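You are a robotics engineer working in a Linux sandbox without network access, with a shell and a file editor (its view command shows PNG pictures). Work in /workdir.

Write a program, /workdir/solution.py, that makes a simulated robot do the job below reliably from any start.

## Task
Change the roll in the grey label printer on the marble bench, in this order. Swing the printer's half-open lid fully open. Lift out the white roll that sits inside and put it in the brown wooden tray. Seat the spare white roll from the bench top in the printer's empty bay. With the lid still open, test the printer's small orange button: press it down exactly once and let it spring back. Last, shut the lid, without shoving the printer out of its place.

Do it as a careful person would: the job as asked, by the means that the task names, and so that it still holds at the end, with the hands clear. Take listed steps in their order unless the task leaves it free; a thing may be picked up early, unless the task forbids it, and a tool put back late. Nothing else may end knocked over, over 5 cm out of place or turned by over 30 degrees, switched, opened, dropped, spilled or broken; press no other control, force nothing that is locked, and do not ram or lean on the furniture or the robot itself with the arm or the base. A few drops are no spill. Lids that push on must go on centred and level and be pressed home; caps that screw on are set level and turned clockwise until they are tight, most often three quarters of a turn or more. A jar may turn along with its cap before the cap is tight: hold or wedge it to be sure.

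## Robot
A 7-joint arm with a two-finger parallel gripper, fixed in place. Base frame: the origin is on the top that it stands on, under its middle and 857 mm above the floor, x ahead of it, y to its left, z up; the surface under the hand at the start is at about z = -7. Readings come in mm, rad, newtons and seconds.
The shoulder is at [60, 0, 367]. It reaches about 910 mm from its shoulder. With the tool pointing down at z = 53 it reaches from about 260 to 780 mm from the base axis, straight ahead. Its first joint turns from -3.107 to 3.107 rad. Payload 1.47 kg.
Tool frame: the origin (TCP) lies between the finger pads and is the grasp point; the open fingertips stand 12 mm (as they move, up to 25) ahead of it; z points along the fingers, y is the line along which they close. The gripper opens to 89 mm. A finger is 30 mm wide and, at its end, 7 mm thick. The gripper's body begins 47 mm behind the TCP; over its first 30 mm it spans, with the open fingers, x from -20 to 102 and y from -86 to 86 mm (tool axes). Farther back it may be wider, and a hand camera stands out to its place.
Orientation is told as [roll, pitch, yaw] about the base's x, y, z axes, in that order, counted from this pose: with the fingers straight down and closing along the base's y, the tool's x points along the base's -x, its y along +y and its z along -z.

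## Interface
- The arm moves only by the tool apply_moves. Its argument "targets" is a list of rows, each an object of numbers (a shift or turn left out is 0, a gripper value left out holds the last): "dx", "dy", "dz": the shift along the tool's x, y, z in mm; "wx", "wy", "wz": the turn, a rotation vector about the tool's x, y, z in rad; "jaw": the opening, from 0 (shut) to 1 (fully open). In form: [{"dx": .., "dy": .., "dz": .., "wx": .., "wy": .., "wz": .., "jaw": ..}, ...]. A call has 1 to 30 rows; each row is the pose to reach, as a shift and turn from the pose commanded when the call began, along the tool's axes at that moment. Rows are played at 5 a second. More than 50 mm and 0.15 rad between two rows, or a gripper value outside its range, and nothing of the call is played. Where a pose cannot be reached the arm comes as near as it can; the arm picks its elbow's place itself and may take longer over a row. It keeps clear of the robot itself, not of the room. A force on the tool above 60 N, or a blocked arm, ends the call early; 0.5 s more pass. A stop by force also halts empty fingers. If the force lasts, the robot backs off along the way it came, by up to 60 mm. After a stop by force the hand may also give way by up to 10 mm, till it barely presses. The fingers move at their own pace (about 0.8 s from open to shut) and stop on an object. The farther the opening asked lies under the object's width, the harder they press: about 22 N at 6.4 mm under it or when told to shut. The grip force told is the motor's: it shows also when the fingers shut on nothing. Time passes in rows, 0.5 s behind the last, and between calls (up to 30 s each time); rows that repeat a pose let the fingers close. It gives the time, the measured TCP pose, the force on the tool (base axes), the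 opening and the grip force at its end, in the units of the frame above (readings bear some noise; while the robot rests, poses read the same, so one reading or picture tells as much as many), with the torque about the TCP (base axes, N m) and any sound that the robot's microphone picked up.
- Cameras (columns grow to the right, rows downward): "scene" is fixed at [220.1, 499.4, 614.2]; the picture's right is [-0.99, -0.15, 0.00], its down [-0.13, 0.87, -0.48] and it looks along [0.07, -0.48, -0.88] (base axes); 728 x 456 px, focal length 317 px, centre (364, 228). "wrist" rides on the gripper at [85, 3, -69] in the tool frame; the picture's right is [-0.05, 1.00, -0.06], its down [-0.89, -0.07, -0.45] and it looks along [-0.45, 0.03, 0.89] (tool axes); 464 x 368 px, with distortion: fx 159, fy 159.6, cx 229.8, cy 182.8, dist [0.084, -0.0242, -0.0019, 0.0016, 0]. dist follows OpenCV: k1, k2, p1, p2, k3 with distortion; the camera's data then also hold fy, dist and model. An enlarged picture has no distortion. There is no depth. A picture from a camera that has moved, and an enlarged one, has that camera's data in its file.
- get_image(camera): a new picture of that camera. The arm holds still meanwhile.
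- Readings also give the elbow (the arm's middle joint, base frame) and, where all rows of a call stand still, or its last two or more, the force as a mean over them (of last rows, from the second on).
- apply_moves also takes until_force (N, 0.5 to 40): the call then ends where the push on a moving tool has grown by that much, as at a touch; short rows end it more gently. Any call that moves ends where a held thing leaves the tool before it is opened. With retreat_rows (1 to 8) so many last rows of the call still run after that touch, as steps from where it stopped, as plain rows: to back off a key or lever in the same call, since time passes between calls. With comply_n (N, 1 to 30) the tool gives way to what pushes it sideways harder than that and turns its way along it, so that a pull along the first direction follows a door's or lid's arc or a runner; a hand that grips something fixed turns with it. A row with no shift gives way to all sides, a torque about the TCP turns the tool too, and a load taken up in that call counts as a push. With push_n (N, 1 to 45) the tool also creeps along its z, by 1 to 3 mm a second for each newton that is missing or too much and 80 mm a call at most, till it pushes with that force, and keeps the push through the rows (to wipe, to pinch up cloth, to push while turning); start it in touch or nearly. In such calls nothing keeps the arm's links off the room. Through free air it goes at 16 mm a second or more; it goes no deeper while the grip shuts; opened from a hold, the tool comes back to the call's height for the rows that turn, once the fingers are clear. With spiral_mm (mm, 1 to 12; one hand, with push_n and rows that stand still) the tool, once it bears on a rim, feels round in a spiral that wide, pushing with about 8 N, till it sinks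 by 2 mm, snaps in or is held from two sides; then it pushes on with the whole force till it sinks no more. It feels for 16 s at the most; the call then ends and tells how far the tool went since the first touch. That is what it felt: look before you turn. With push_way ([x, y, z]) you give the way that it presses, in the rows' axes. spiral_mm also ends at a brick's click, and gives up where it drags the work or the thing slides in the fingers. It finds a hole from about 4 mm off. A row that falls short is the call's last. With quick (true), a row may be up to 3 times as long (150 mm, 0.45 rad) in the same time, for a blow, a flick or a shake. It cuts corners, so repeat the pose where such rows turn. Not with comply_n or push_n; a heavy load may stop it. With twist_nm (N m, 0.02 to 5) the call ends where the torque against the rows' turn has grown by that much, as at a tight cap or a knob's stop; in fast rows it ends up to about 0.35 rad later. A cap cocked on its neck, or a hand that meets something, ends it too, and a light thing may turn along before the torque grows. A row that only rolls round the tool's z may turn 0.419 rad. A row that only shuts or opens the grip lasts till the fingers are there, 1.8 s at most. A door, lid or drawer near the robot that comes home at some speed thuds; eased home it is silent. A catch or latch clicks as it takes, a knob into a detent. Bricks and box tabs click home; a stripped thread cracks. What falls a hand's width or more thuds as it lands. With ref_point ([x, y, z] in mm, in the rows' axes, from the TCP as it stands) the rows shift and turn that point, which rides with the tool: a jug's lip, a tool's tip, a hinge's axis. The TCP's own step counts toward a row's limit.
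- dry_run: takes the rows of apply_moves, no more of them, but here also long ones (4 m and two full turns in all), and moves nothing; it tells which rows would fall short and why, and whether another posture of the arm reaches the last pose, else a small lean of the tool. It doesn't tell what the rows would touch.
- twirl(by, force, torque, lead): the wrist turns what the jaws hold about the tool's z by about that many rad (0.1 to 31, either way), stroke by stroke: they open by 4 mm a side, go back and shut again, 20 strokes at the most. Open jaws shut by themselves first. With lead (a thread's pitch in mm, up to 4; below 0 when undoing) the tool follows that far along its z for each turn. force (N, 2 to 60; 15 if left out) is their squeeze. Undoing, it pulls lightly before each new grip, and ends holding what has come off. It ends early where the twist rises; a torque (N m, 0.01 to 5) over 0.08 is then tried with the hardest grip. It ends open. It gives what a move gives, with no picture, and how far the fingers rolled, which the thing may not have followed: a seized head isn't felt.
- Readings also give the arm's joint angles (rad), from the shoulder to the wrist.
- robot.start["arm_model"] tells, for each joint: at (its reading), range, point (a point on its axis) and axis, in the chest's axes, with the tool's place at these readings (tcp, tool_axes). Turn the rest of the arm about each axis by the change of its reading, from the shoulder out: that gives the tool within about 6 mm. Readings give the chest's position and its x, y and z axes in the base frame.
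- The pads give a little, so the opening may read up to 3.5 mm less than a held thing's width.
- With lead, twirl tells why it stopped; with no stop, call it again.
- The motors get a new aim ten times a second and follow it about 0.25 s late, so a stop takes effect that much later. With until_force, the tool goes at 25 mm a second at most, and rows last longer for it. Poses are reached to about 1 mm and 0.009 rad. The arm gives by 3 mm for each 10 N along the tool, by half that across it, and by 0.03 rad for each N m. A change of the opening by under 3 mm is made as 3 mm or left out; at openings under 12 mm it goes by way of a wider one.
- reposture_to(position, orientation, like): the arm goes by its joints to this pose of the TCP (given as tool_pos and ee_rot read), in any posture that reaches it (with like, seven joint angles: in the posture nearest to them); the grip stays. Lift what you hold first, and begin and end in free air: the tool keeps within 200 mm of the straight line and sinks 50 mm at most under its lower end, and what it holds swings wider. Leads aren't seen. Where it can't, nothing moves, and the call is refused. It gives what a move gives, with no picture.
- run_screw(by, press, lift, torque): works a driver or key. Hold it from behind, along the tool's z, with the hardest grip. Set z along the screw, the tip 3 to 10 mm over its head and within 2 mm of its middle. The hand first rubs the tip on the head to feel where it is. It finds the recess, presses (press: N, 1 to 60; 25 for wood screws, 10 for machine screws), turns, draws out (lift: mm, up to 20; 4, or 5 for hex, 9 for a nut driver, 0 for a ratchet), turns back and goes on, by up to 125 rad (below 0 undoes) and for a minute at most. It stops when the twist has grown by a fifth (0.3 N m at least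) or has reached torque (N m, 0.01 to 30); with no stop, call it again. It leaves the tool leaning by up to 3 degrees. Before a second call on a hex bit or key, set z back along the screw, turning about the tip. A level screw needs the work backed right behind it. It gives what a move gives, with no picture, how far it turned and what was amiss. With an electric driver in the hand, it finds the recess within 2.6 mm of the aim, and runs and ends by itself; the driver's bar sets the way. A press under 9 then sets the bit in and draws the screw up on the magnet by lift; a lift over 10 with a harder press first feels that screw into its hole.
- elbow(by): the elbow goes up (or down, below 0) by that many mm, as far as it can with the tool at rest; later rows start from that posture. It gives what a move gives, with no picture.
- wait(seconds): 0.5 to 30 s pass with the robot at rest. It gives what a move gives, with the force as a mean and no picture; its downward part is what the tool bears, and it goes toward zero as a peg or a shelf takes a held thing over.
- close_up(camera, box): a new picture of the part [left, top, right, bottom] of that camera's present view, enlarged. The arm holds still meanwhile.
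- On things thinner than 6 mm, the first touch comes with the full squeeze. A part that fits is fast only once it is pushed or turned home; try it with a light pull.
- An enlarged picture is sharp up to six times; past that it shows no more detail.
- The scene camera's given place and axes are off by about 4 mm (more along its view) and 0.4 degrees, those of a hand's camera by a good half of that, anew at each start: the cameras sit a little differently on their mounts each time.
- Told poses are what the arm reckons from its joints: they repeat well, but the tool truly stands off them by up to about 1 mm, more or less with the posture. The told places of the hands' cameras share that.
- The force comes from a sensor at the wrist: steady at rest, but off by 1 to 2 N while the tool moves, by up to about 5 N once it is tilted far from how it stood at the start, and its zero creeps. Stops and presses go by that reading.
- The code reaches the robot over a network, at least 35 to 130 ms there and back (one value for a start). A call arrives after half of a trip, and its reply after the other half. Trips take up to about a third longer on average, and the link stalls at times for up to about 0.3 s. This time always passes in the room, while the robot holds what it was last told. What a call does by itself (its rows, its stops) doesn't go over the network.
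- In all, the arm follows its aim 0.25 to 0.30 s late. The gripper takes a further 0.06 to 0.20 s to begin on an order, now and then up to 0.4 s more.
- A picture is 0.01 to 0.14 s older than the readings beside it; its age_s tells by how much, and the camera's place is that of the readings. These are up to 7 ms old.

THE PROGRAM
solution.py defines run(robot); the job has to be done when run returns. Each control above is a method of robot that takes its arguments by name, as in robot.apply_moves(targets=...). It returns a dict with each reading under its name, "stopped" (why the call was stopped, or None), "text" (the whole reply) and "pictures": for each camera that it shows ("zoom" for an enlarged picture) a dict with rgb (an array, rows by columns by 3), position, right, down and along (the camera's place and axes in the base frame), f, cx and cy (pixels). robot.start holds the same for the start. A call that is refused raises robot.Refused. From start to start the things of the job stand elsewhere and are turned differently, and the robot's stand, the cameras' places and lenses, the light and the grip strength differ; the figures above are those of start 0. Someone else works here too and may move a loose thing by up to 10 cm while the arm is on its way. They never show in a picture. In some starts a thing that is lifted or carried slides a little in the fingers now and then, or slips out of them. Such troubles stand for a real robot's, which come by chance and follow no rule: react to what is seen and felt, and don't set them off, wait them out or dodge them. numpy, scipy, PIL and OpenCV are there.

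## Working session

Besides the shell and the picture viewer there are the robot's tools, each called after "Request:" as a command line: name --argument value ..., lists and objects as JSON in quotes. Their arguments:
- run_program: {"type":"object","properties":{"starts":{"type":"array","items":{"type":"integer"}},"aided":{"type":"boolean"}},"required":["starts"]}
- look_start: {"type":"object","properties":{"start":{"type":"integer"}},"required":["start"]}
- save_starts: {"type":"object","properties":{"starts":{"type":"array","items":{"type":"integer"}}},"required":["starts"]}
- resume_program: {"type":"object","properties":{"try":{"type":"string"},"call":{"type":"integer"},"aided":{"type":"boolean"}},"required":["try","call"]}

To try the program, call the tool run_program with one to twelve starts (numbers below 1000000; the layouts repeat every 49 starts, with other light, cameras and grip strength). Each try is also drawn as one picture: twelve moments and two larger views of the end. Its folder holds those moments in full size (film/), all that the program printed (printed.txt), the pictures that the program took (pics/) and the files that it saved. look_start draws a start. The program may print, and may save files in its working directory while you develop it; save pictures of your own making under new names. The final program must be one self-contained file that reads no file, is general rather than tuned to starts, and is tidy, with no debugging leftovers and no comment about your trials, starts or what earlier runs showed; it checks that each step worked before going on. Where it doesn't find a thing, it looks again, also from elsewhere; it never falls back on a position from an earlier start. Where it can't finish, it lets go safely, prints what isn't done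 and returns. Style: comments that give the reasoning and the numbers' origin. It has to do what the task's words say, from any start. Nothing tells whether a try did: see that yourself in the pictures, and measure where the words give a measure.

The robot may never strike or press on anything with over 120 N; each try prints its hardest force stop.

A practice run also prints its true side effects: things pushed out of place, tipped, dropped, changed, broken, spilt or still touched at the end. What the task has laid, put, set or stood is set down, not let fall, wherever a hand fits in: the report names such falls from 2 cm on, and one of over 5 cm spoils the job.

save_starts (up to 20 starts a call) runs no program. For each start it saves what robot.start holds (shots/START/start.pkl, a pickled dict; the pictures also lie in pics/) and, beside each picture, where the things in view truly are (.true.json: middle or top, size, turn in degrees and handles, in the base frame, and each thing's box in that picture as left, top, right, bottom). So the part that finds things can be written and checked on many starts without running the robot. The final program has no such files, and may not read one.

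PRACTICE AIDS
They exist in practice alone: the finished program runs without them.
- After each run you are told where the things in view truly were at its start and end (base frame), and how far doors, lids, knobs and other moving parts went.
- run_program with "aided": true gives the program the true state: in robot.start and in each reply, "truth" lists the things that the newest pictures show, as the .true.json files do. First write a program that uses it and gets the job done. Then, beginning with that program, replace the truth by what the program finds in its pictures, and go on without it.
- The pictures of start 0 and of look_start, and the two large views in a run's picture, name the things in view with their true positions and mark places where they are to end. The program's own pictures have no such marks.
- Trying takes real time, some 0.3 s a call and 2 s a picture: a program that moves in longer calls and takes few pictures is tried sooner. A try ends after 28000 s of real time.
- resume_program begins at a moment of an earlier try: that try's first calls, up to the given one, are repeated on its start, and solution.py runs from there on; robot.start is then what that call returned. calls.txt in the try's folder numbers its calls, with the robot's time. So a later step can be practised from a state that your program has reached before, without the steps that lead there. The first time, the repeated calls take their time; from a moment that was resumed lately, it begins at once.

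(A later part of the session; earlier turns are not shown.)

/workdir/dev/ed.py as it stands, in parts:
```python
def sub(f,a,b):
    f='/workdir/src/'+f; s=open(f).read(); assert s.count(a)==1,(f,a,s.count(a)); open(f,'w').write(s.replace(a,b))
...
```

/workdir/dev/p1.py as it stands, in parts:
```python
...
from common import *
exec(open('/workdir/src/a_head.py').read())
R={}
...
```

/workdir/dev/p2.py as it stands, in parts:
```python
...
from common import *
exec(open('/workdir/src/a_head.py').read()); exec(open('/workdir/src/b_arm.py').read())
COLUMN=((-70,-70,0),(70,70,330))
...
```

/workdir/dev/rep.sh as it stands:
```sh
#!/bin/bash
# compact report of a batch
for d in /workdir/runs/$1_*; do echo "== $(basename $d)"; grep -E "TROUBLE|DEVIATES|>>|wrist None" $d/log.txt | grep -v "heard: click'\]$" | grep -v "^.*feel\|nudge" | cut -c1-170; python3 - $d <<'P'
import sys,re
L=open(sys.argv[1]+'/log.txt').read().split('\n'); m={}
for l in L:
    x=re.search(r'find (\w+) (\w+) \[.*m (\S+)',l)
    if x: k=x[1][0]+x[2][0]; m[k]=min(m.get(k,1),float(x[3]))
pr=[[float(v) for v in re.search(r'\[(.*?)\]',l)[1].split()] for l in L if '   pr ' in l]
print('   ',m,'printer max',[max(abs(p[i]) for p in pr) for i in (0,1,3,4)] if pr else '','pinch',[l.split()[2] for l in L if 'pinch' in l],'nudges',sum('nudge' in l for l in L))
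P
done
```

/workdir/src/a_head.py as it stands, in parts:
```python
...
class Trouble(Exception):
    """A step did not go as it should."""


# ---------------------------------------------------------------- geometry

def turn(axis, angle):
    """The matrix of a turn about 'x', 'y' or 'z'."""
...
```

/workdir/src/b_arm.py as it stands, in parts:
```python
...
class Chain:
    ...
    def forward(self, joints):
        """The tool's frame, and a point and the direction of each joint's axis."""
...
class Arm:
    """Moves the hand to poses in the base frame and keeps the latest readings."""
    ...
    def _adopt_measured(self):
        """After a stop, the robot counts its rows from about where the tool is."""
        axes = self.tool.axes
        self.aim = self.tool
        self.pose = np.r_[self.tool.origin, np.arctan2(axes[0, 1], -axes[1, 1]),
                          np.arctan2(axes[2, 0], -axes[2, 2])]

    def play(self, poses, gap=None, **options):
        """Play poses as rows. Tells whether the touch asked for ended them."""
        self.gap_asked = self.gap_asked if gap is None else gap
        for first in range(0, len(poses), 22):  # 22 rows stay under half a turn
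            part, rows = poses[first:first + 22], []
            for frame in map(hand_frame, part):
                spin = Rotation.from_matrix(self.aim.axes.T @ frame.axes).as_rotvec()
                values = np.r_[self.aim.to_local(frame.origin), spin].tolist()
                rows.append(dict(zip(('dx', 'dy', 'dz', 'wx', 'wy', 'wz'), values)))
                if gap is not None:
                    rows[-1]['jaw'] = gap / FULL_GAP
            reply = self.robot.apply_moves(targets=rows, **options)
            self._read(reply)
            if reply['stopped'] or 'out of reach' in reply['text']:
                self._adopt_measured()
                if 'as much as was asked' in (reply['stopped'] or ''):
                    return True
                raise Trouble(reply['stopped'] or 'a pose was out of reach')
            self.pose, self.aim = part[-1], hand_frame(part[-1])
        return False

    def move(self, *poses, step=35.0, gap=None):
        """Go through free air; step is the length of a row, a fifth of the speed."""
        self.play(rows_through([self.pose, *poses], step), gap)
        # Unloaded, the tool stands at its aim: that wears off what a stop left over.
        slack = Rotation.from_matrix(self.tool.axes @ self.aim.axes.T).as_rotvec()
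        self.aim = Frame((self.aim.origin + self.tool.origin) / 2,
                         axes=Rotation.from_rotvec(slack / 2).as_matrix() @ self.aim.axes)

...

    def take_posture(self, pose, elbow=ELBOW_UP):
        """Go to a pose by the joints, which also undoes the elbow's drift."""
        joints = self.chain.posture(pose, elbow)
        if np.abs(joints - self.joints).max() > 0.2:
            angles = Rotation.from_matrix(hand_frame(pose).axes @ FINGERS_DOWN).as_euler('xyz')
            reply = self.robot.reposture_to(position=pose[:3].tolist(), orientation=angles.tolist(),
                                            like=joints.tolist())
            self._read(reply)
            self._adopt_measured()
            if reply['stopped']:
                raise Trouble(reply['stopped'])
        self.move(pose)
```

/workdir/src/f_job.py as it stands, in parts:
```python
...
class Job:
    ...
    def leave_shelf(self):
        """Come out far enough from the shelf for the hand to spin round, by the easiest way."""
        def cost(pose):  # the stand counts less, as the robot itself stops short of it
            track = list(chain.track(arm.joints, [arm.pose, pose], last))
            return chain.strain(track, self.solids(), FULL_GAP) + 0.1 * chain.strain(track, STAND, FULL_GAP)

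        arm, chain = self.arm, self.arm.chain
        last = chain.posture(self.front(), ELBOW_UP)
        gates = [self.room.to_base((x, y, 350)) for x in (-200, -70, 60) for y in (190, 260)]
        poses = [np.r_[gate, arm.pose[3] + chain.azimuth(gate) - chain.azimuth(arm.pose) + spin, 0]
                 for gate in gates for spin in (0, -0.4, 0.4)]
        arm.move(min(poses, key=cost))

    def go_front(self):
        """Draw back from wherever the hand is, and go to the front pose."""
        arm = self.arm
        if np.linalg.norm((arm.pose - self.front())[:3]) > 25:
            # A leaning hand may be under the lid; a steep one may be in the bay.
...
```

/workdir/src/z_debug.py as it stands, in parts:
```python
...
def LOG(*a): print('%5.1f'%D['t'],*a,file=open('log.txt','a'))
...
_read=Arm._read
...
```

```bash
cd /workdir/runs; for d in 030_*; do echo == $d; grep -v "   tr \|   pr \|LOOKOUT\|find printer" $d/log.txt | sed 's/out of reach, approached as far as the arm can//' | cut -c1-210; done
```

```text
== 030_start100
  7.6    >> [": row 2 (row 2: the arm would meet the robot's body; short by 31.0 mm and 0.105 rad)"]
  7.6 TROUBLE a pose was out of reach [-314.1   80.2  420.8] [-0.9 -0.8  0.3  2.4  0.2  1.5  2.3]
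 14.8    >> [": row 1 (row 1: the arm would meet the robot's body; short by 17.0 mm and 0.052 rad)"]
 14.8 TROUBLE a pose was out of reach [-298.4   84.5  417.1] [-0.9 -0.8  0.4  2.4  0.3  1.5  2.3]
 28.8    posture [-1.4 -0.4  1.7  1.8  0.5  1.3  2.7] [ 1.3  0.2 -0.4  2.4 -1.   1.   2.4]
 42.1 find tray wrist [459.9 424.9  -1.4   1.4 127.1  79.9] m 0.74 err [array([-1.1, -3.1])] 4s
 45.2 find roll wrist [195.4 259.4  22.9] m 0.95 err [ 0.4 -0.6 -1.1] 3s
 54.5 find tray wrist [461.7 427.4  -1.4   1.4 126.5  80.1] m 0.69 err [array([ 0.7, -0.6])] 4s
 57.5 find roll wrist [196.3 259.6  22.9] m 0.93 err [ 1.3 -0.4 -1.1] 3s
== 030_start106
 15.5    posture [-0.6  0.2  1.   1.9 -0.1  1.2  2.6] [ 1.2  0.2 -0.4  2.4 -1.   0.9  2.4]
 27.8 find tray wrist [587.  507.7  -3.4   0.3 134.6  81.8] m 0.75 err [array([-3. , -5.3])] 4s
 30.5 find roll wrist [344.3  33.5  21.4] m 0.99 err [-0.7 -0.5 -0.6] 3s
 39.2 find tray wrist [589.2 509.6  -3.4   0.3 133.1  82.2] m 0.81 err [array([-0.8, -3.4])] 4s
 42.0 find roll wrist [344.5  33.6  21. ] m 0.91 err [-0.5 -0.4 -1. ] 3s
== 030_start122
 13.9    posture [ 1.   0.   0.1  1.7 -0.   1.4 -2. ] [ 1.2  0.4 -0.5  2.2 -0.9  0.9  2.2]
 26.1 find tray wrist [657.  360.5  -0.3   2.5 123.7  79.4] m 0.93 err [array([-2. , -3.5])] 4s
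 28.9 find roll wrist [362.8 107.1  24.4] m 1.00 err [-0.2  0.1  0.4] 3s
 37.9 find tray wrist [664.5 358.7  -0.3   2.5 132.2  78.3] m 0.83 err [array([ 5.5, -5.3])] 4s
 40.6 find roll wrist [362.9 108.   24.1] m 0.87 err [-0.1  1.   0.1] 3s
== 030_start64
  7.0    >> [": row 1 (row 1: the arm would meet the robot's body; short by 26.0 mm and 0.035 rad)"]
  7.0 TROUBLE a pose was out of reach [-344.8   96.4  434.8] [-1.  -0.8  0.4  2.3  0.2  1.6  2.4]
 14.2    >> [": row 1 (row 1: the arm would meet the robot's body; short by 24.0 mm and 0.035 rad)"]
 14.2 TROUBLE a pose was out of reach [-336.1  100.   431.6] [-1.  -0.8  0.4  2.4  0.3  1.6  2.4]
 21.3    >> [": row 1 (row 1: the arm would meet the robot's body; short by 18.0 mm and 0.017 rad)"]
 21.3 TROUBLE a pose was out of reach [-322.4  104.6  428. ] [-1.  -0.8  0.4  2.4  0.3  1.5  2.4]
 35.7    posture [-1.  -0.6  1.1  2.2  0.5  1.3  2.7] [ 1.2  0.3 -0.5  2.2 -0.9  0.9  2.3]
 49.1 find tray wrist [623.5 340.6  -9.5   2.1 121.1  91.1] m 0.81 err [array([-3.5, -4.4])] 5s
 52.3 find roll wrist [235.7 219.3  15.1] m 0.99 err [-0.3 -0.7 -0.9] 3s
 61.6 find tray wrist [627.2 339.8  -9.5   2.1 126.3  90.5] m 0.69 err [array([ 0.2, -5.2])] 4s
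 64.6 find roll wrist [234.7 219.7  14.8] m 0.98 err [-1.3 -0.3 -1.2] 3s
== 030_start70
 15.7    posture [-1.4 -0.9  1.5  1.7  0.9  1.6  2. ] [ 1.4  0.3 -0.5  2.3 -1.   0.9  2.4]
 28.7 find tray wrist [439.9 507.8   1.7   0.8 124.8  83.4] m 0.88 err [array([  0.9, -14.2])] 5s
 31.7 find roll wrist [368.9  96.3  26.4] m 0.99 err [ 0.9 -2.7  2.4] 3s
 41.1 find tray wrist [441.2 514.8   1.7   0.8 123.9  84. ] m 0.88 err [array([ 2.2, -7.2])] 4s
 44.0 find roll wrist None m 0.12 err  2s
```

```bash
cd /workdir/dev && python3 - <<'E'
from ed import *
sub('a_head.py','''    """A step did not go as it should."""
''','''    """A step did not go as it should."""


class FellShort(Trouble):
    """The robot stopped short of a pose, without touching anything."""
''')
sub('b_arm.py',"                raise Trouble(reply['stopped'] or 'a pose was out of reach')","                raise Trouble(reply['stopped']) if reply['stopped'] else FellShort('a pose was out of reach')")
sub('b_arm.py',"    def take_posture(self",'''    def lower_elbow(self, by):
        self._read(self.robot.elbow(by=-by))
        self._adopt_measured()

    def take_posture(self''')
sub('f_job.py',"        arm.move(min(poses, key=cost))\n","""        try:
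            arm.move(min(poses, key=cost))
        except FellShort:  # the elbow leans back against the pole; lowered, it swings aside
            arm.lower_elbow(40)
            arm.move(min(poses, key=cost))
""")
open('/workdir/src/z_debug.py','a').write('''_le=Arm.lower_elbow
def le(self,by):
    q=self.joints; _le(self,by); LOG('   elbow',q,self.joints,self.chain.forward(q)[1][3],self.chain.forward(self.joints)[1][3])
Arm.lower_elbow=le
''')
E
cd ..; bash build.sh debug
```

```text
(no output)
```

Request:
run_program --starts '[100,64,83]' --aided true

```text
start 100: the program ran to its end; ended at 345 s after 292 calls; force stops 0; side effects: none; picture: runs/031_start100/film.png
truly, at the start (base frame, mm): label printer lid middle [565.0, 68.0, 143.0], turned to 41.6 degrees (shut 0.0, open 105.0); label roll middle [553.0, 81.0, 50.0], turned -137.0 degrees; amenity tray top [461.0, 428.0, 5.0], turned -101.0 degrees; label roll middle [195.0, 260.0, 24.0], turned -11.0 degrees; toothpaste tube middle [413.0, -229.0, 539.0], turned -125.0 degrees; toothpaste tube middle [465.0, -179.0, 539.0], turned -136.0 degrees; toothpaste tube middle [456.0, -271.0, 539.0], turned -136.0 degrees; hand cream tube middle [404.0, -318.0, 539.0], turned -120.0 degrees; toothpaste tube middle [512.0, -133.0, 539.0], turned -156.0 degrees; toothpaste tube middle [503.0, -222.0, 539.0], turned -134.0 degrees; hand cream tube middle [260.0, -367.0, 539.0], turned -153.0 degrees; toothpaste tube middle [557.0, -177.0, 539.0], turned -149.0 degrees; hand cream tube middle [304.0, -413.0, 539.0], turned -124.0 degrees; sun cream tube middle [213.0, -415.0, 539.0], turned -138.0 degrees; sun cream tube middle [253.0, -457.0, 539.0], turned -153.0 degrees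; sun cream tube middle [161.0, -462.0, 539.0], turned -123.0 degrees
truly, at the end (base frame, mm): label printer lid middle [555.0, 81.0, 107.0], turned to -0.0 degrees (shut 0.0, open 105.0); label roll middle [458.0, 430.0, 30.0], turned -103.0 degrees; print button middle [476.0, 111.0, 74.0], slid to -0.0 (shut 0.0, open 3.0); label printer middle [528.0, 109.0, 49.0], turned -136.0 degrees; amenity tray middle [461.0, 428.0, 11.0], turned -101.0 degrees; wrapped jasmine soap middle [215.0, 30.0, 7.0], turned -163.0 degrees; label printer cord middle [672.0, -19.0, 45.0]; mini shampoo bottle middle [310.0, -124.0, 40.0], turned -179.0 degrees; toothbrush charger middle [770.0, 135.0, 29.0], turned -137.0 degrees; label printer plug middle [729.0, -94.0, 169.0], turned -137.0 degrees; spares drawer middle [251.0, 245.0, -181.0], slid to 0.0 (shut 0.0, open 336.0); steriliser box start button middle [809.0, 320.0, 33.0], slid to -0.0 (shut 0.0, open 3.0); toothbrush charger plug middle [847.0, 15.0, 169.0], turned -137.0 degrees
truly, parts that move: label printer lid turns from 0 (shut) to 105 (open) degrees: 41.6 at the start, -0 to 105 on the way, -0 at the end; print button slides from 0 (shut) to 3 (open) mm: -0 at the start, -0 to 3 on the way, -0 at the end; spares drawer slides from 0 (shut) to 336 (open) mm: 0 at the start, 0 to 0 on the way, 0 at the end; steriliser box start button slides from 0 (shut) to 3 (open) mm: -0 at the start, -0 to -0 on the way, -0 at the end; steriliser box lid turns from 0 (shut) to 105 (open) degrees: -0 at the start, -0 to -0 on the way, -0 at the end; battery drawer slides from 0 (shut) to 336 (open) mm: 0 at the start, 0 to 0 on the way, 0 at the end
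find_printer: a pose was out of reach
seat_spare: stopped in row 7: the held thing left the tool; the commanded pose is now the measured one
seat_spare: the spare roll is not where it was
seat_spare: stopped in row 5: the held thing left the tool; the commanded pose is now the measured one
The roll is changed, the button tested and the lid shut.

start 64: the program ran to its end; ended at 272 s after 222 calls; force stops 0; side effects: none; picture: runs/031_start64/film.png
truly, at the start (base frame, mm): label printer lid middle [615.0, 59.0, 138.0], turned to 45.0 degrees (shut 0.0, open 105.0); label roll middle [602.0, 74.0, 42.0], turned -141.0 degrees; amenity tray top [627.0, 345.0, -3.0], turned 122.0 degrees; label roll middle [236.0, 220.0, 16.0], turned -50.0 degrees; hand cream tube middle [388.0, -268.0, 524.0], turned -144.0 degrees; toothpaste tube middle [443.0, -226.0, 524.0], turned -128.0 degrees; toothpaste tube middle [499.0, -180.0, 524.0], turned -139.0 degrees; hand cream tube middle [429.0, -315.0, 524.0], turned -123.0 degrees; hand cream tube middle [282.0, -355.0, 524.0], turned -156.0 degrees; toothpaste tube middle [484.0, -271.0, 524.0], turned -140.0 degrees; toothpaste tube middle [548.0, -137.0, 524.0], turned -160.0 degrees; toothpaste tube middle [534.0, -226.0, 524.0], turned -138.0 degrees; hand cream tube middle [323.0, -404.0, 524.0], turned -127.0 degrees; sun cream tube middle [232.0, -401.0, 524.0], turned -142.0 degrees; toothpaste tube middle [591.0, -184.0, 524.0], turned -152.0 degrees; sun cream tube middle [270.0, -445.0, 524.0], turned -157.0 degrees
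truly, at the end (base frame, mm): label printer lid middle [605.0, 73.0, 100.0], turned to -0.0 degrees (shut 0.0, open 105.0); label roll middle [625.0, 348.0, 22.0], turned -118.0 degrees; amenity tray top [627.0, 345.0, -3.0], turned 121.0 degrees; print button middle [528.0, 110.0, 66.0], slid to -0.0 (shut 0.0, open 3.0); label printer middle [580.0, 103.0, 41.0], turned -140.0 degrees; amenity tray middle [627.0, 345.0, 3.0], turned 121.0 degrees; wrapped jasmine soap middle [249.0, 21.0, 1.0], turned -122.0 degrees; label printer cord middle [715.0, -34.0, 37.0]; mini shampoo bottle middle [337.0, -86.0, 30.0], turned -131.0 degrees; toothbrush charger middle [821.0, 115.0, 22.0], turned -141.0 degrees; label printer plug middle [767.0, -111.0, 161.0], turned -141.0 degrees; spares drawer middle [310.0, 256.0, -188.0], slid to -0.0 (shut 0.0, open 336.0); steriliser box start button middle [872.0, 297.0, 26.0], slid to -0.0 (shut 0.0, open 3.0); toothbrush middle [822.0, 429.0, -1.0], turned -142.0 degrees; toothbrush charger plug middle [891.0, -9.0, 161.0], turned -141.0 degrees
truly, parts that move: label printer lid turns from 0 (shut) to 105 (open) degrees: 45 at the start, -0 to 105 on the way, -0 at the end; print button slides from 0 (shut) to 3 (open) mm: -0 at the start, -0 to 3 on the way, -0 at the end; spares drawer slides from 0 (shut) to 336 (open) mm: -0 at the start, -0 to -0 on the way, -0 at the end; steriliser box start button slides from 0 (shut) to 3 (open) mm: -0 at the start, -0 to -0 on the way, -0 at the end; steriliser box lid turns from 0 (shut) to 105 (open) degrees: -0 at the start, -0 to -0 on the way, -0 at the end; battery drawer slides from 0 (shut) to 336 (open) mm: 0 at the start, 0 to 0 on the way, 0 at the end
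find_printer: a pose was out of reach
The roll is changed, the button tested and the lid shut.

start 83: the program ran to its end; ended at 264 s after 214 calls; force stops 0; side effects: none; picture: runs/031_start83/film.png
truly, at the start (base frame, mm): label printer lid middle [173.0, -525.0, 143.0], turned to 52.3 degrees (shut 0.0, open 105.0); label roll middle [189.0, -505.0, 43.0], turned 141.0 degrees; amenity tray top [748.0, -438.0, -1.0], turned -41.0 degrees; label roll middle [218.0, -58.0, 17.0], turned -91.0 degrees; label printer bay top [189.0, -505.0, 18.0], turned 141.0 degrees; toothpaste tube middle [-138.0, -412.0, 532.0], turned 154.0 degrees; toothpaste tube middle [-81.0, -456.0, 532.0], turned 142.0 degrees; hand cream tube middle [-190.0, -366.0, 532.0], turned 138.0 degrees; toothpaste tube middle [-28.0, -496.0, 532.0], turned 122.0 degrees; toothpaste tube middle [-173.0, -461.0, 532.0], turned 142.0 degrees; toothpaste tube middle [-118.0, -500.0, 532.0], turned 144.0 degrees; hand cream tube middle [-227.0, -416.0, 532.0], turned 159.0 degrees; toothpaste tube middle [-66.0, -547.0, 532.0], turned 130.0 degrees; hand cream tube middle [-281.0, -372.0, 532.0], turned 127.0 degrees; hand cream tube middle [-297.0, -281.0, 532.0], turned 126.0 degrees; hand cream tube middle [-336.0, -331.0, 532.0], turned 155.0 degrees
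truly, at the end (base frame, mm): label printer lid middle [189.0, -506.0, 101.0], turned to -0.0 degrees (shut 0.0, open 105.0); label roll middle [717.0, -418.0, 24.0], turned -163.0 degrees; print button middle [210.0, -423.0, 67.0], slid to -0.0 (shut 0.0, open 3.0); label printer middle [214.0, -476.0, 42.0], turned 141.0 degrees; label printer cord middle [106.0, -636.0, 39.0]; toothbrush charger middle [274.0, -711.0, 23.0], turned 141.0 degrees; wrapped jasmine soap middle [-12.0, -173.0, 1.0], turned 128.0 degrees; mini shampoo bottle middle [-71.0, -272.0, 33.0], turned 87.0 degrees; steriliser box start button middle [463.0, -723.0, 27.0], slid to -0.0 (shut 0.0, open 3.0); comb middle [517.0, -681.0, -5.0], turned 142.0 degrees
truly, parts that move: label printer lid turns from 0 (shut) to 105 (open) degrees: 52.3 at the start, -0 to 105 on the way, -0 at the end; print button slides from 0 (shut) to 3 (open) mm: -0 at the start, -0 to 3 on the way, -0 at the end; steriliser box start button slides from 0 (shut) to 3 (open) mm: -0 at the start, -0 to -0 on the way, -0 at the end; steriliser box lid turns from 0 (shut) to 105 (open) degrees: -0 at the start, -0 to -0 on the way, -0 at the end
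The roll is changed, the button tested and the lid shut.
```

```bash
cd /workdir/runs; b=$(ls | tail -1 | cut -c1-3); bash ../dev/rep.sh $b; grep -h "elbow\|find tray" ${b}_*/log.txt | cut -c1-200;  grep -h -m1 "posture" ${b}_*/log.txt
```

```text
== 031_start100
  7.7    >> ["out of reach, approached as far as the arm can: row 2 (row 2: the arm would meet the robot's body; short by 31.0 mm and 0.105 rad)"]
  8.7    >> ['out of reach, approached as far as the arm can: row 1']
  9.8    >> ["out of reach, approached as far as the arm can: row 1 (row 1: the arm would meet the robot's body; short by 17.0 mm and 0.052 rad)"]
  9.8 TROUBLE a pose was out of reach [-298.9   84.5  417.8] [-0.9 -0.8  0.4  2.4  0.3  1.5  2.3]
131.7    >> ['heard: thud', 'stopped in row 7: the held thing left the tool; the commanded pose is now the measured one']
131.7 TROUBLE stopped in row 7: the held thing left the tool; the commanded pose is now the measured one [-133.7  438.7  189.8] [ 1.4 -0.  -0.   2.5 -0.4  1.1  2.7]
152.8 find roll wrist None m 0.03 err  2s
152.8 TROUBLE the spare roll is not where it was [-132.3  456.4  103.1] [ 1.6  0.3 -0.2  2.5 -0.5  0.9  2.8]
167.1 find roll wrist None m 0.06 err  2s
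185.0    >> ['stopped in row 5: the held thing left the tool; the commanded pose is now the measured one']
185.0 TROUBLE stopped in row 5: the held thing left the tool; the commanded pose is now the measured one [-93.9 390.4 150.1] [ 1.5 -0.  -0.3  2.7 -0.9  0.8  2.5]
    {'ps': 0.92, 'pw': 0.82, 'rs': 0.54, 'ts': 0.54, 'rw': 0.91, 'tw': 0.7, 'bw': 0.98} printer max [3.0, 4.1, 1.2, 105.0] pinch ['29.2'] nudges 11
== 031_start64
  7.5    >> ["out of reach, approached as far as the arm can: row 1 (row 1: the arm would meet the robot's body; short by 26.0 mm and 0.035 rad)"]
  8.6    >> ['out of reach, approached as far as the arm can: row 1']
  9.7    >> ["out of reach, approached as far as the arm can: row 1 (row 1: the arm would meet the robot's body; short by 24.0 mm and 0.035 rad)"]
  9.7 TROUBLE a pose was out of reach [-335.7  100.3  431.3] [-1.  -0.8  0.4  2.4  0.3  1.6  2.4]
 17.5    >> ["out of reach, approached as far as the arm can: row 1 (row 1: the arm would meet the robot's body; short by 18.0 mm and 0.017 rad)"]
 18.4    >> ['out of reach, approached as far as the arm can: row 1']
    {'ps': 0.94, 'pw': 0.79, 'rs': 1, 'ts': 0.95, 'rw': 0.96, 'tw': 0.75, 'bw': 0.98} printer max [1.0, 3.5, 0.4, 105.0] pinch ['29.2'] nudges 14
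== 031_start83
 65.4 find tray wrist None m 0.05 err  2s
    {'ps': 0.6, 'pw': 0.79, 'rs': 0.94, 'tw': 0.53, 'rw': 0.93, 'bw': 0.98} printer max [1.4, 1.4, 1.3, 105.0] pinch ['29.2'] nudges 6
  8.7    elbow [-0.9 -0.8  0.3  2.4  0.2  1.5  2.3] [-0.9 -0.8  0.3  2.4  0.2  1.5  2.3] [-28.8 148.3 609.4] [-28.8 148.2 609.4]
 72.2 find tray scene [459.8 436.4  -1.4   1.4 127.7  82.7] m 0.54 err [array([-1.2,  8.4])] 5s
 99.1 find tray wrist [458.5 428.4  -1.4   1.4 125.1  82.6] m 0.70 err [array([-2.5,  0.4])] 3s
  8.6    elbow [-1.  -0.8  0.4  2.3  0.2  1.6  2.4] [-1.  -0.8  0.4  2.3  0.2  1.6  2.4] [-22.6 155.2 607.1] [-22.6 155.2 607.1]
 18.4    elbow [-1.  -0.8  0.4  2.4  0.3  1.5  2.4] [-1.  -0.8  0.4  2.4  0.3  1.5  2.4] [-25.9 155.7 605.7] [-26.  155.6 605.7]
 72.9 find tray scene [618.6 345.5  -9.4   2.1 124.1  92.5] m 0.95 err [array([-8.4,  0.5])] 4s
102.0 find tray wrist [624.9 347.2  -9.4   2.1 124.1  89.3] m 0.75 err [array([-2.1,  2.2])] 3s
 62.4 find tray scene None m 0.26 err  6s
 65.4 find tray wrist None m 0.05 err  2s
 73.4 find tray scene None m 0.26 err  6s
 77.0 find tray wrist [ 739.3 -439.6   -8.2    2.4  131.    82.3] m 0.53 err [array([-8.7, -1.6])] 4s
108.2 find tray wrist [ 746.6 -437.8   -8.2    2.4  130.7   81.7] m 0.68 err [array([-1.4,  0.2])] 3s
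 24.3    posture [-1.4 -0.5  1.7  1.8  0.5  1.3  2.7] [ 1.3  0.2 -0.5  2.4 -1.   1.   2.4]
 25.3    posture [-1.  -0.6  1.2  2.2  0.5  1.3  2.7] [ 1.2  0.4 -0.5  2.2 -0.9  0.9  2.3]
 15.0    posture [-1.6 -0.4  0.5  2.3  0.2  1.2  1.1] [-0.2  0.2 -0.5  2.4 -1.   0.9  2.4]
```

```bash
cd /workdir && ls && wc -l src/*.py && cat build.sh && cat src/a_head.py src/b_arm.py
```

```text
build.sh
dev
pics
runs
shots
solution.py
src
start0
  143 src/a_head.py
   93 src/aided.py
  207 src/b_arm.py
  197 src/c_eyes.py
   71 src/d_shapes.py
   80 src/e_look.py
  533 src/f_job.py
   92 src/z_debug.py
 1416 total
#!/bin/bash
cd /workdir/src; python3 - "$@" <<'PY'
import sys
fs=['a_head','b_arm','c_eyes','d_shapes','e_look','f_job']+(['z_debug'] if len(sys.argv)>1 else [])
open('/workdir/solution.py','w').write('\n\n\n'.join(open(f+'.py').read().strip('\n') for f in fs)+'\n')
PY
python3 -c "exec(open('/workdir/solution.py').read())"
"""Change the roll in the label printer, test its button and shut its lid.

There is no depth camera, so things are located by fitting their known outlines
to the pictures: roughly from the scene camera, then to 1 or 2 mm from the wrist.

Units are mm, rad and N. The printer's frame has its origin on the bench under
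the middle of the lid's hinge, x along the hinge, y toward the front and z up.
A hand pose is (x, y, z, heading, tilt): the fingers close along a level line
and lean from straight down toward the heading by the tilt, the camera on top.
"""
import collections
import functools
import itertools

import cv2
import numpy as np
from scipy import ndimage
from scipy.spatial.transform import Rotation

DEG = np.pi / 180
UP = np.array([0.0, 0.0, 1.0])

# The printer's shape, measured in close-ups; boxes are (low corner, high corner).
BODY = ((-60, 0, 4), (60, 131, 100))
FOOT = ((-59, 0, 4), (59, 191, 22))
BAY = ((-55, 6, 26), (55, 106, 100))
SEAT = np.array([0.0, 56.0, 26.0])        # middle of the bay's floor
DISPLAY = ((-9.5, 131, 65), (46, 131, 84.5))
BUTTON = np.array([-36.0, 131.0, 75.0])   # its middle, where it leaves the front wall
BUTTON_RADIUS, BUTTON_HEIGHT, BUTTON_TRAVEL = 8.5, 6.0, 3.0
HINGE = np.array([0.0, 0.0, 102.0])
LID = ((-59, 1, 0), (59, 111, 12))        # counted from the hinge, with the lid shut
TAB = ((-15, 109, 2), (15, 124, 8))
LID_STOP = 105 * DEG
ROLL_RADIUS, ROLL_HEIGHT, CORE_RADIUS = 30.0, 50.0, 12.0
TRAY_FLOOR, TRAY_RIM, TRAY_WALL = 6.0, 25.0, 12.0
TRAY_HALF = (128.0, 85.0)                 # a first guess, as trays differ by some percent
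BENCH_HEIGHT = -5.0                       # likewise: the robot stands on the bench, give or take

# The printer stands with its back to a wall with sockets, under a loaded shelf
# whose front edge is about over the hinge (printer's frame).
WALL = ((-2000, -600, 0), (2000, -165, 2000))
SHELF = ((-2000, -600, 455), (2000, -12, 483))
GOODS = ((-2000, -600, 483), (2000, -50, 610))
BENCH = ((-2000, -600, -100), (2000, 2000, 0))
BENCH_FRONT = 560.0    # the marble ends here; beyond it stand brown cupboards
CLUTTER_HEIGHT = 88.0  # the small bottles are the tallest loose things near the printer
# The robot's own stand and first link (base frame), as the scene camera shows them.
PLATE = ((-140, -132, 75), (140, 220, 100))
POLE = ((-142, 128, 100), (-70, 200, 1500))
COLUMN = ((-5, -65, 100), (125, 65, 330))

FULL_GAP = 89.0
FINGERS_DOWN = np.diag([-1.0, 1.0, -1.0])  # the tool's axes where ee_rot reads zero
# The lower edge of the shut fingertips in the tool's frame: they are 30 wide and 25 ahead.
LOWER_TIP = np.array([-15.0, 0.0, 25.0])


class Trouble(Exception):
    """A step did not go as it should."""


class FellShort(Trouble):
    """The robot stopped short of a pose, without touching anything."""


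# ---------------------------------------------------------------- geometry

def turn(axis, angle):
    """The matrix of a turn about 'x', 'y' or 'z'."""
    return cv2.Rodrigues(np.eye(3)['xyz'.index(axis)] * angle)[0]


def wrap(angle):
    return (angle + np.pi) % (2 * np.pi) - np.pi


def unit(v):
    return v / np.linalg.norm(v, axis=-1, keepdims=True)


def level(heading):
    return np.array([np.cos(heading), np.sin(heading), 0.0])


def corners(box):
    return np.array(list(itertools.product(*zip(*box))), float)


def ring(count):
    """Level unit vectors all round."""
    return np.array([level(a) for a in np.arange(count) * 2 * np.pi / count])


class Frame:
    """A place and a set of axes, given in the base frame."""

    def __init__(self, origin=(0, 0, 0), yaw=0.0, axes=None):
        self.origin = np.array(origin, float)
        self.yaw = yaw
        self.axes = turn('z', yaw) if axes is None else axes

    def to_base(self, points):
        return self.origin + np.asarray(points, float) @ self.axes.T

    def to_local(self, points):
        return (np.asarray(points, float) - self.origin) @ self.axes


def lid_frame(printer, angle):
    return Frame(printer.to_base(HINGE), axes=printer.axes @ turn('x', angle))


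def hand_frame(pose):
    axes = turn('z', pose[3]) @ turn('y', -pose[4]) @ np.diag([1.0, -1.0, -1.0])
    return Frame(pose[:3], axes=axes)


def hand_pose(place, heading, tilt, tool_point=(0, 0, 0)):
    """The pose that brings a point of the tool to a place."""
    pose = np.array([0, 0, 0, heading, tilt], float)
    pose[:3] = place - hand_frame(pose).to_base(tool_point)
    return pose


def finger_length(gap):
    """The fingers swing on 55 mm links, from 12 mm ahead of the TCP when open to 25 when shut."""
    return np.sqrt(55 ** 2 - (gap / 2 - 9) ** 2) - 30


def shifted(pose, shift):
    return pose + np.r_[shift, 0, 0]


def drawn_back(pose, length):
    return shifted(pose, -length * hand_frame(pose).axes[:, 2])


def box_distance(points, frame, box):
    local = frame.to_local(points)
    return np.linalg.norm(local - np.clip(local, *box), axis=-1)


# ---------------------------------------------------------------- the arm

# Two postures with the hand in front of the printer; joint 1 counts from the hand's
# azimuth. With the elbow out, the hand gets close to the base without a singularity.
ELBOW_UP = (0.8, 0.35, -0.55, 2.2, -1.3, 0.9, 2.3)
ELBOW_OUT = (1.1, 0.6, -0.95, 2.3, -1.3, 0.5, 2.1)


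def rows_through(poses, step):
    """Cut a chain of poses into rows under the robot's limit of 0.15 rad."""
    rows = []
    for a, b in zip(poses, poses[1:]):
        way = np.r_[(b - a)[:3], wrap((b - a)[3:])]
        count = int(np.ceil(max(np.linalg.norm(way[:3]) / step, np.linalg.norm(way[3:]) / 0.13) - 1e-6))
        rows += [a + way * (k + 1) / count for k in range(count)]
    return rows or [poses[-1]]


def hand_balls(gap):
    """Balls (x, y, z, radius) in the tool's frame that cover the hand."""
    tip = finger_length(gap)
    side = [(8, gap / 2 + 4, tip - 6, 8), (-8, gap / 2 + 4, tip - 6, 8),      # fingertip
            (0, gap / 2 + 2, tip - 26, 15), (0, gap / 2 + 18, tip - 56, 17),  # finger
            (0, gap / 4 + 50, -62, 16), (0, 30, -70, 26), (0, 16, -115, 40)]  # knuckle, body
    middle = [(88, 0, -72, 28), (55, 0, -105, 20),                            # camera, stalk
              (-32, 0, -92, 22), (-32, 0, -115, 22), (0, 0, -165, 56), (0, 0, -240, 50)]
    return np.array(side + [(x, -y, z, r) for x, y, z, r in side] + middle, float)


class Chain:
    """The arm's kinematics, to foresee where its links go."""

    def __init__(self, start):
        model, chest = start['arm_model'], np.array(start['chest position'])
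        self.rest = np.array(model['at'])
        self.low, self.high = np.array(model['range']).T
        self.points = np.array(model['point']) + chest
        self.axes = unit(np.array(model['axis']))
        self.tool = Frame(model['tcp'] + chest, axes=np.array(model['tool_axes']).T)
        self.shoulder = self.points[1]

    def forward(self, joints):
        """The tool's frame, and a point and the direction of each joint's axis."""
        turns = Rotation.from_rotvec(self.axes * (joints - self.rest)[:, None]).as_matrix()
        rot, shift, points, axes = np.eye(3), np.zeros(3), [], []
        for point, axis, own in zip(self.points, self.axes, turns):
            points.append(rot @ point + shift)
            axes.append(rot @ axis)
            shift = shift + rot @ (point - own @ point)
            rot = rot @ own
        tool = Frame(rot @ self.tool.origin + shift, axes=rot @ self.tool.axes)
        return tool, np.array(points), np.array(axes)

    def follow(self, joints, goal, rounds=3):
        """Go to a nearby tool frame with the least joint motion, as the robot does.

        Gives the joints and their freedom: 0 at a singular posture or a miss.
        """
        lever = 300.0  # mm that count as much as a radian
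        for _ in range(rounds):
            tool, points, axes = self.forward(joints)
            miss = np.r_[(goal.origin - tool.origin) / lever,
                         np.cross(tool.axes.T, goal.axes.T).sum(0) / 2]
            slope = np.vstack([np.cross(axes, tool.origin - points).T / lever, axes.T])
            joints = joints + slope.T @ np.linalg.solve(slope @ slope.T + 1e-3 * np.eye(6), miss)
        return joints, np.linalg.svd(slope)[1][-1] * (lever * np.linalg.norm(miss) < 1.5)

    def balls(self, joints, hand):
        """Balls that cover elbow and forearm, which sticks out 133 mm beside the wrist, and the hand's."""
        tool, points, axes = self.forward(joints)
        elbow, wrist, ahead, side = points[3], points[5], axes[4], -axes[5]
        links = [(*wrist, 48), (*(wrist + 85 * side), 48), (*(wrist + 80 * side - 70 * ahead), 45),
                 (*(wrist + 40 * side - 140 * ahead), 50), (*(wrist - 210 * ahead), 50),
                 (*(wrist - 280 * ahead), 55), (*elbow, 80)]
        return np.array(links), np.c_[tool.to_base(hand[:, :3]), hand[:, 3]]

    def azimuth(self, place):
        return np.arctan2(place[1] - self.shoulder[1], place[0] - self.shoulder[0])

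    def posture(self, pose, elbow):
        """Joints for a pose that heads to the right of the arm, nearest to ELBOW_UP or ELBOW_OUT."""
        return self.follow(elbow + np.eye(7)[0] * self.azimuth(pose), hand_frame(pose), 15)[0]

    def track(self, joints, poses, last=None):
        """The joints and their freedom along a chain of poses, then straight on to the last joints."""
        for pose in rows_through(poses, 35.0):
            joints, freedom = self.follow(joints, hand_frame(pose))
            yield joints, freedom
        if last is not None:
            yield from ((between, 1.0) for between in np.linspace(joints, last, 15))

    def strain(self, track, solids, gap, bound=np.inf):
        """How near a track comes to singular postures, joint ends and solids.

        Gives 0 for an easy one and over 1 for one that is too tight; stops counting at bound.
        """
        easy = np.array([0.25, 0.4, 50, 20])  # freedom, rad to a joint's end, mm round arm and hand
        tight = np.array([0.1, 0.04, 12, 3])
        hand, least, cost = hand_balls(gap), easy, 0.0
        for joints, freedom in track:
            room = [min((box_distance(balls[:, :3], *solid) - balls[:, 3]).min() for solid in solids)
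                    for balls in self.balls(joints, hand)]
            to_end = np.minimum(joints - self.low, self.high - joints).min()
            least = np.minimum(least, [freedom, to_end, *room])
            cost = (((easy - least) / (easy - tight)) ** 3).sum()
            if cost > bound:
                break
        return cost


class Arm:
    """Moves the hand to poses in the base frame and keeps the latest readings."""

    def __init__(self, robot):
        self.robot = robot
        self.chain = Chain(robot.start)
        self.clicks, self.gap_asked, self.blocked = 0, FULL_GAP, False
        self._read(robot.start)
        self._adopt_measured()

    def _read(self, reply):
        axes = Rotation.from_euler('xyz', reply['ee_rot']).as_matrix() @ FINGERS_DOWN
        self.tool = Frame(reply['tool_pos'], axes=axes)
        self.joints = np.array(reply['joint angles'])
        self.force = np.array(reply.get('mean force', reply['contact_force']))
        self.gap = reply['finger_gap']
        self.clicks += str(reply.get('heard', '')).count('click')
        self.blocked |= 'blocked' in (reply.get('stopped') or '')

    @property
    def holding(self):
        return self.gap_asked == 0 and ROLL_HEIGHT - 6 < self.gap < 2 * ROLL_RADIUS + 5

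    def _adopt_measured(self):
        """After a stop, the robot counts its rows from about where the tool is."""
        axes = self.tool.axes
        self.aim = self.tool
        self.pose = np.r_[self.tool.origin, np.arctan2(axes[0, 1], -axes[1, 1]),
                          np.arctan2(axes[2, 0], -axes[2, 2])]

    def play(self, poses, gap=None, **options):
        """Play poses as rows. Tells whether the touch asked for ended them."""
        self.gap_asked = self.gap_asked if gap is None else gap
        for first in range(0, len(poses), 22):  # 22 rows stay under half a turn
            part, rows = poses[first:first + 22], []
            for frame in map(hand_frame, part):
                spin = Rotation.from_matrix(self.aim.axes.T @ frame.axes).as_rotvec()
                values = np.r_[self.aim.to_local(frame.origin), spin].tolist()
                rows.append(dict(zip(('dx', 'dy', 'dz', 'wx', 'wy', 'wz'), values)))
                if gap is not None:
                    rows[-1]['jaw'] = gap / FULL_GAP
            reply = self.robot.apply_moves(targets=rows, **options)
            self._read(reply)
            if reply['stopped'] or 'out of reach' in reply['text']:
                self._adopt_measured()
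                if 'as much as was asked' in (reply['stopped'] or ''):
                    return True
                raise Trouble(reply['stopped']) if reply['stopped'] else FellShort('a pose was out of reach')
            self.pose, self.aim = part[-1], hand_frame(part[-1])
        return False

    def move(self, *poses, step=35.0, gap=None):
        """Go through free air; step is the length of a row, a fifth of the speed."""
        self.play(rows_through([self.pose, *poses], step), gap)
        # Unloaded, the tool stands at its aim: that wears off what a stop left over.
        slack = Rotation.from_matrix(self.tool.axes @ self.aim.axes.T).as_rotvec()
        self.aim = Frame((self.aim.origin + self.tool.origin) / 2,
                         axes=Rotation.from_rotvec(slack / 2).as_matrix() @ self.aim.axes)

    def feel(self, *poses, force, step=4.0):
        """Go slowly until the push on the tool has grown by force; tells if it did."""
        return self.play(rows_through([self.pose, *poses], step), until_force=force)

    def drag(self, shift, force):
        """Go sideways while pressing along the fingers."""
        self.play([self.pose] * 5 + rows_through([self.pose, shifted(self.pose, shift)], 2.0), push_n=force)
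        self._adopt_measured()

    def rest(self):
        """Let the arm settle and give the force, which is steady only at rest."""
        self._read(self.robot.wait(seconds=0.5))
        return self.force

    def nudge(self, shift):
        """Make a small step and give the force after it."""
        self.play([shifted(self.pose, shift)])
        return self.rest()

    def set_gap(self, gap):
        self.play([self.pose] * 3, gap)

    def lower_elbow(self, by):
        self._read(self.robot.elbow(by=-by))
        self._adopt_measured()

    def take_posture(self, pose, elbow=ELBOW_UP):
        """Go to a pose by the joints, which also undoes the elbow's drift."""
        joints = self.chain.posture(pose, elbow)
        if np.abs(joints - self.joints).max() > 0.2:
            angles = Rotation.from_matrix(hand_frame(pose).axes @ FINGERS_DOWN).as_euler('xyz')
            reply = self.robot.reposture_to(position=pose[:3].tolist(), orientation=angles.tolist(),
                                            like=joints.tolist())
            self._read(reply)
            self._adopt_measured()
            if reply['stopped']:
                raise Trouble(reply['stopped'])
        self.move(pose)
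```

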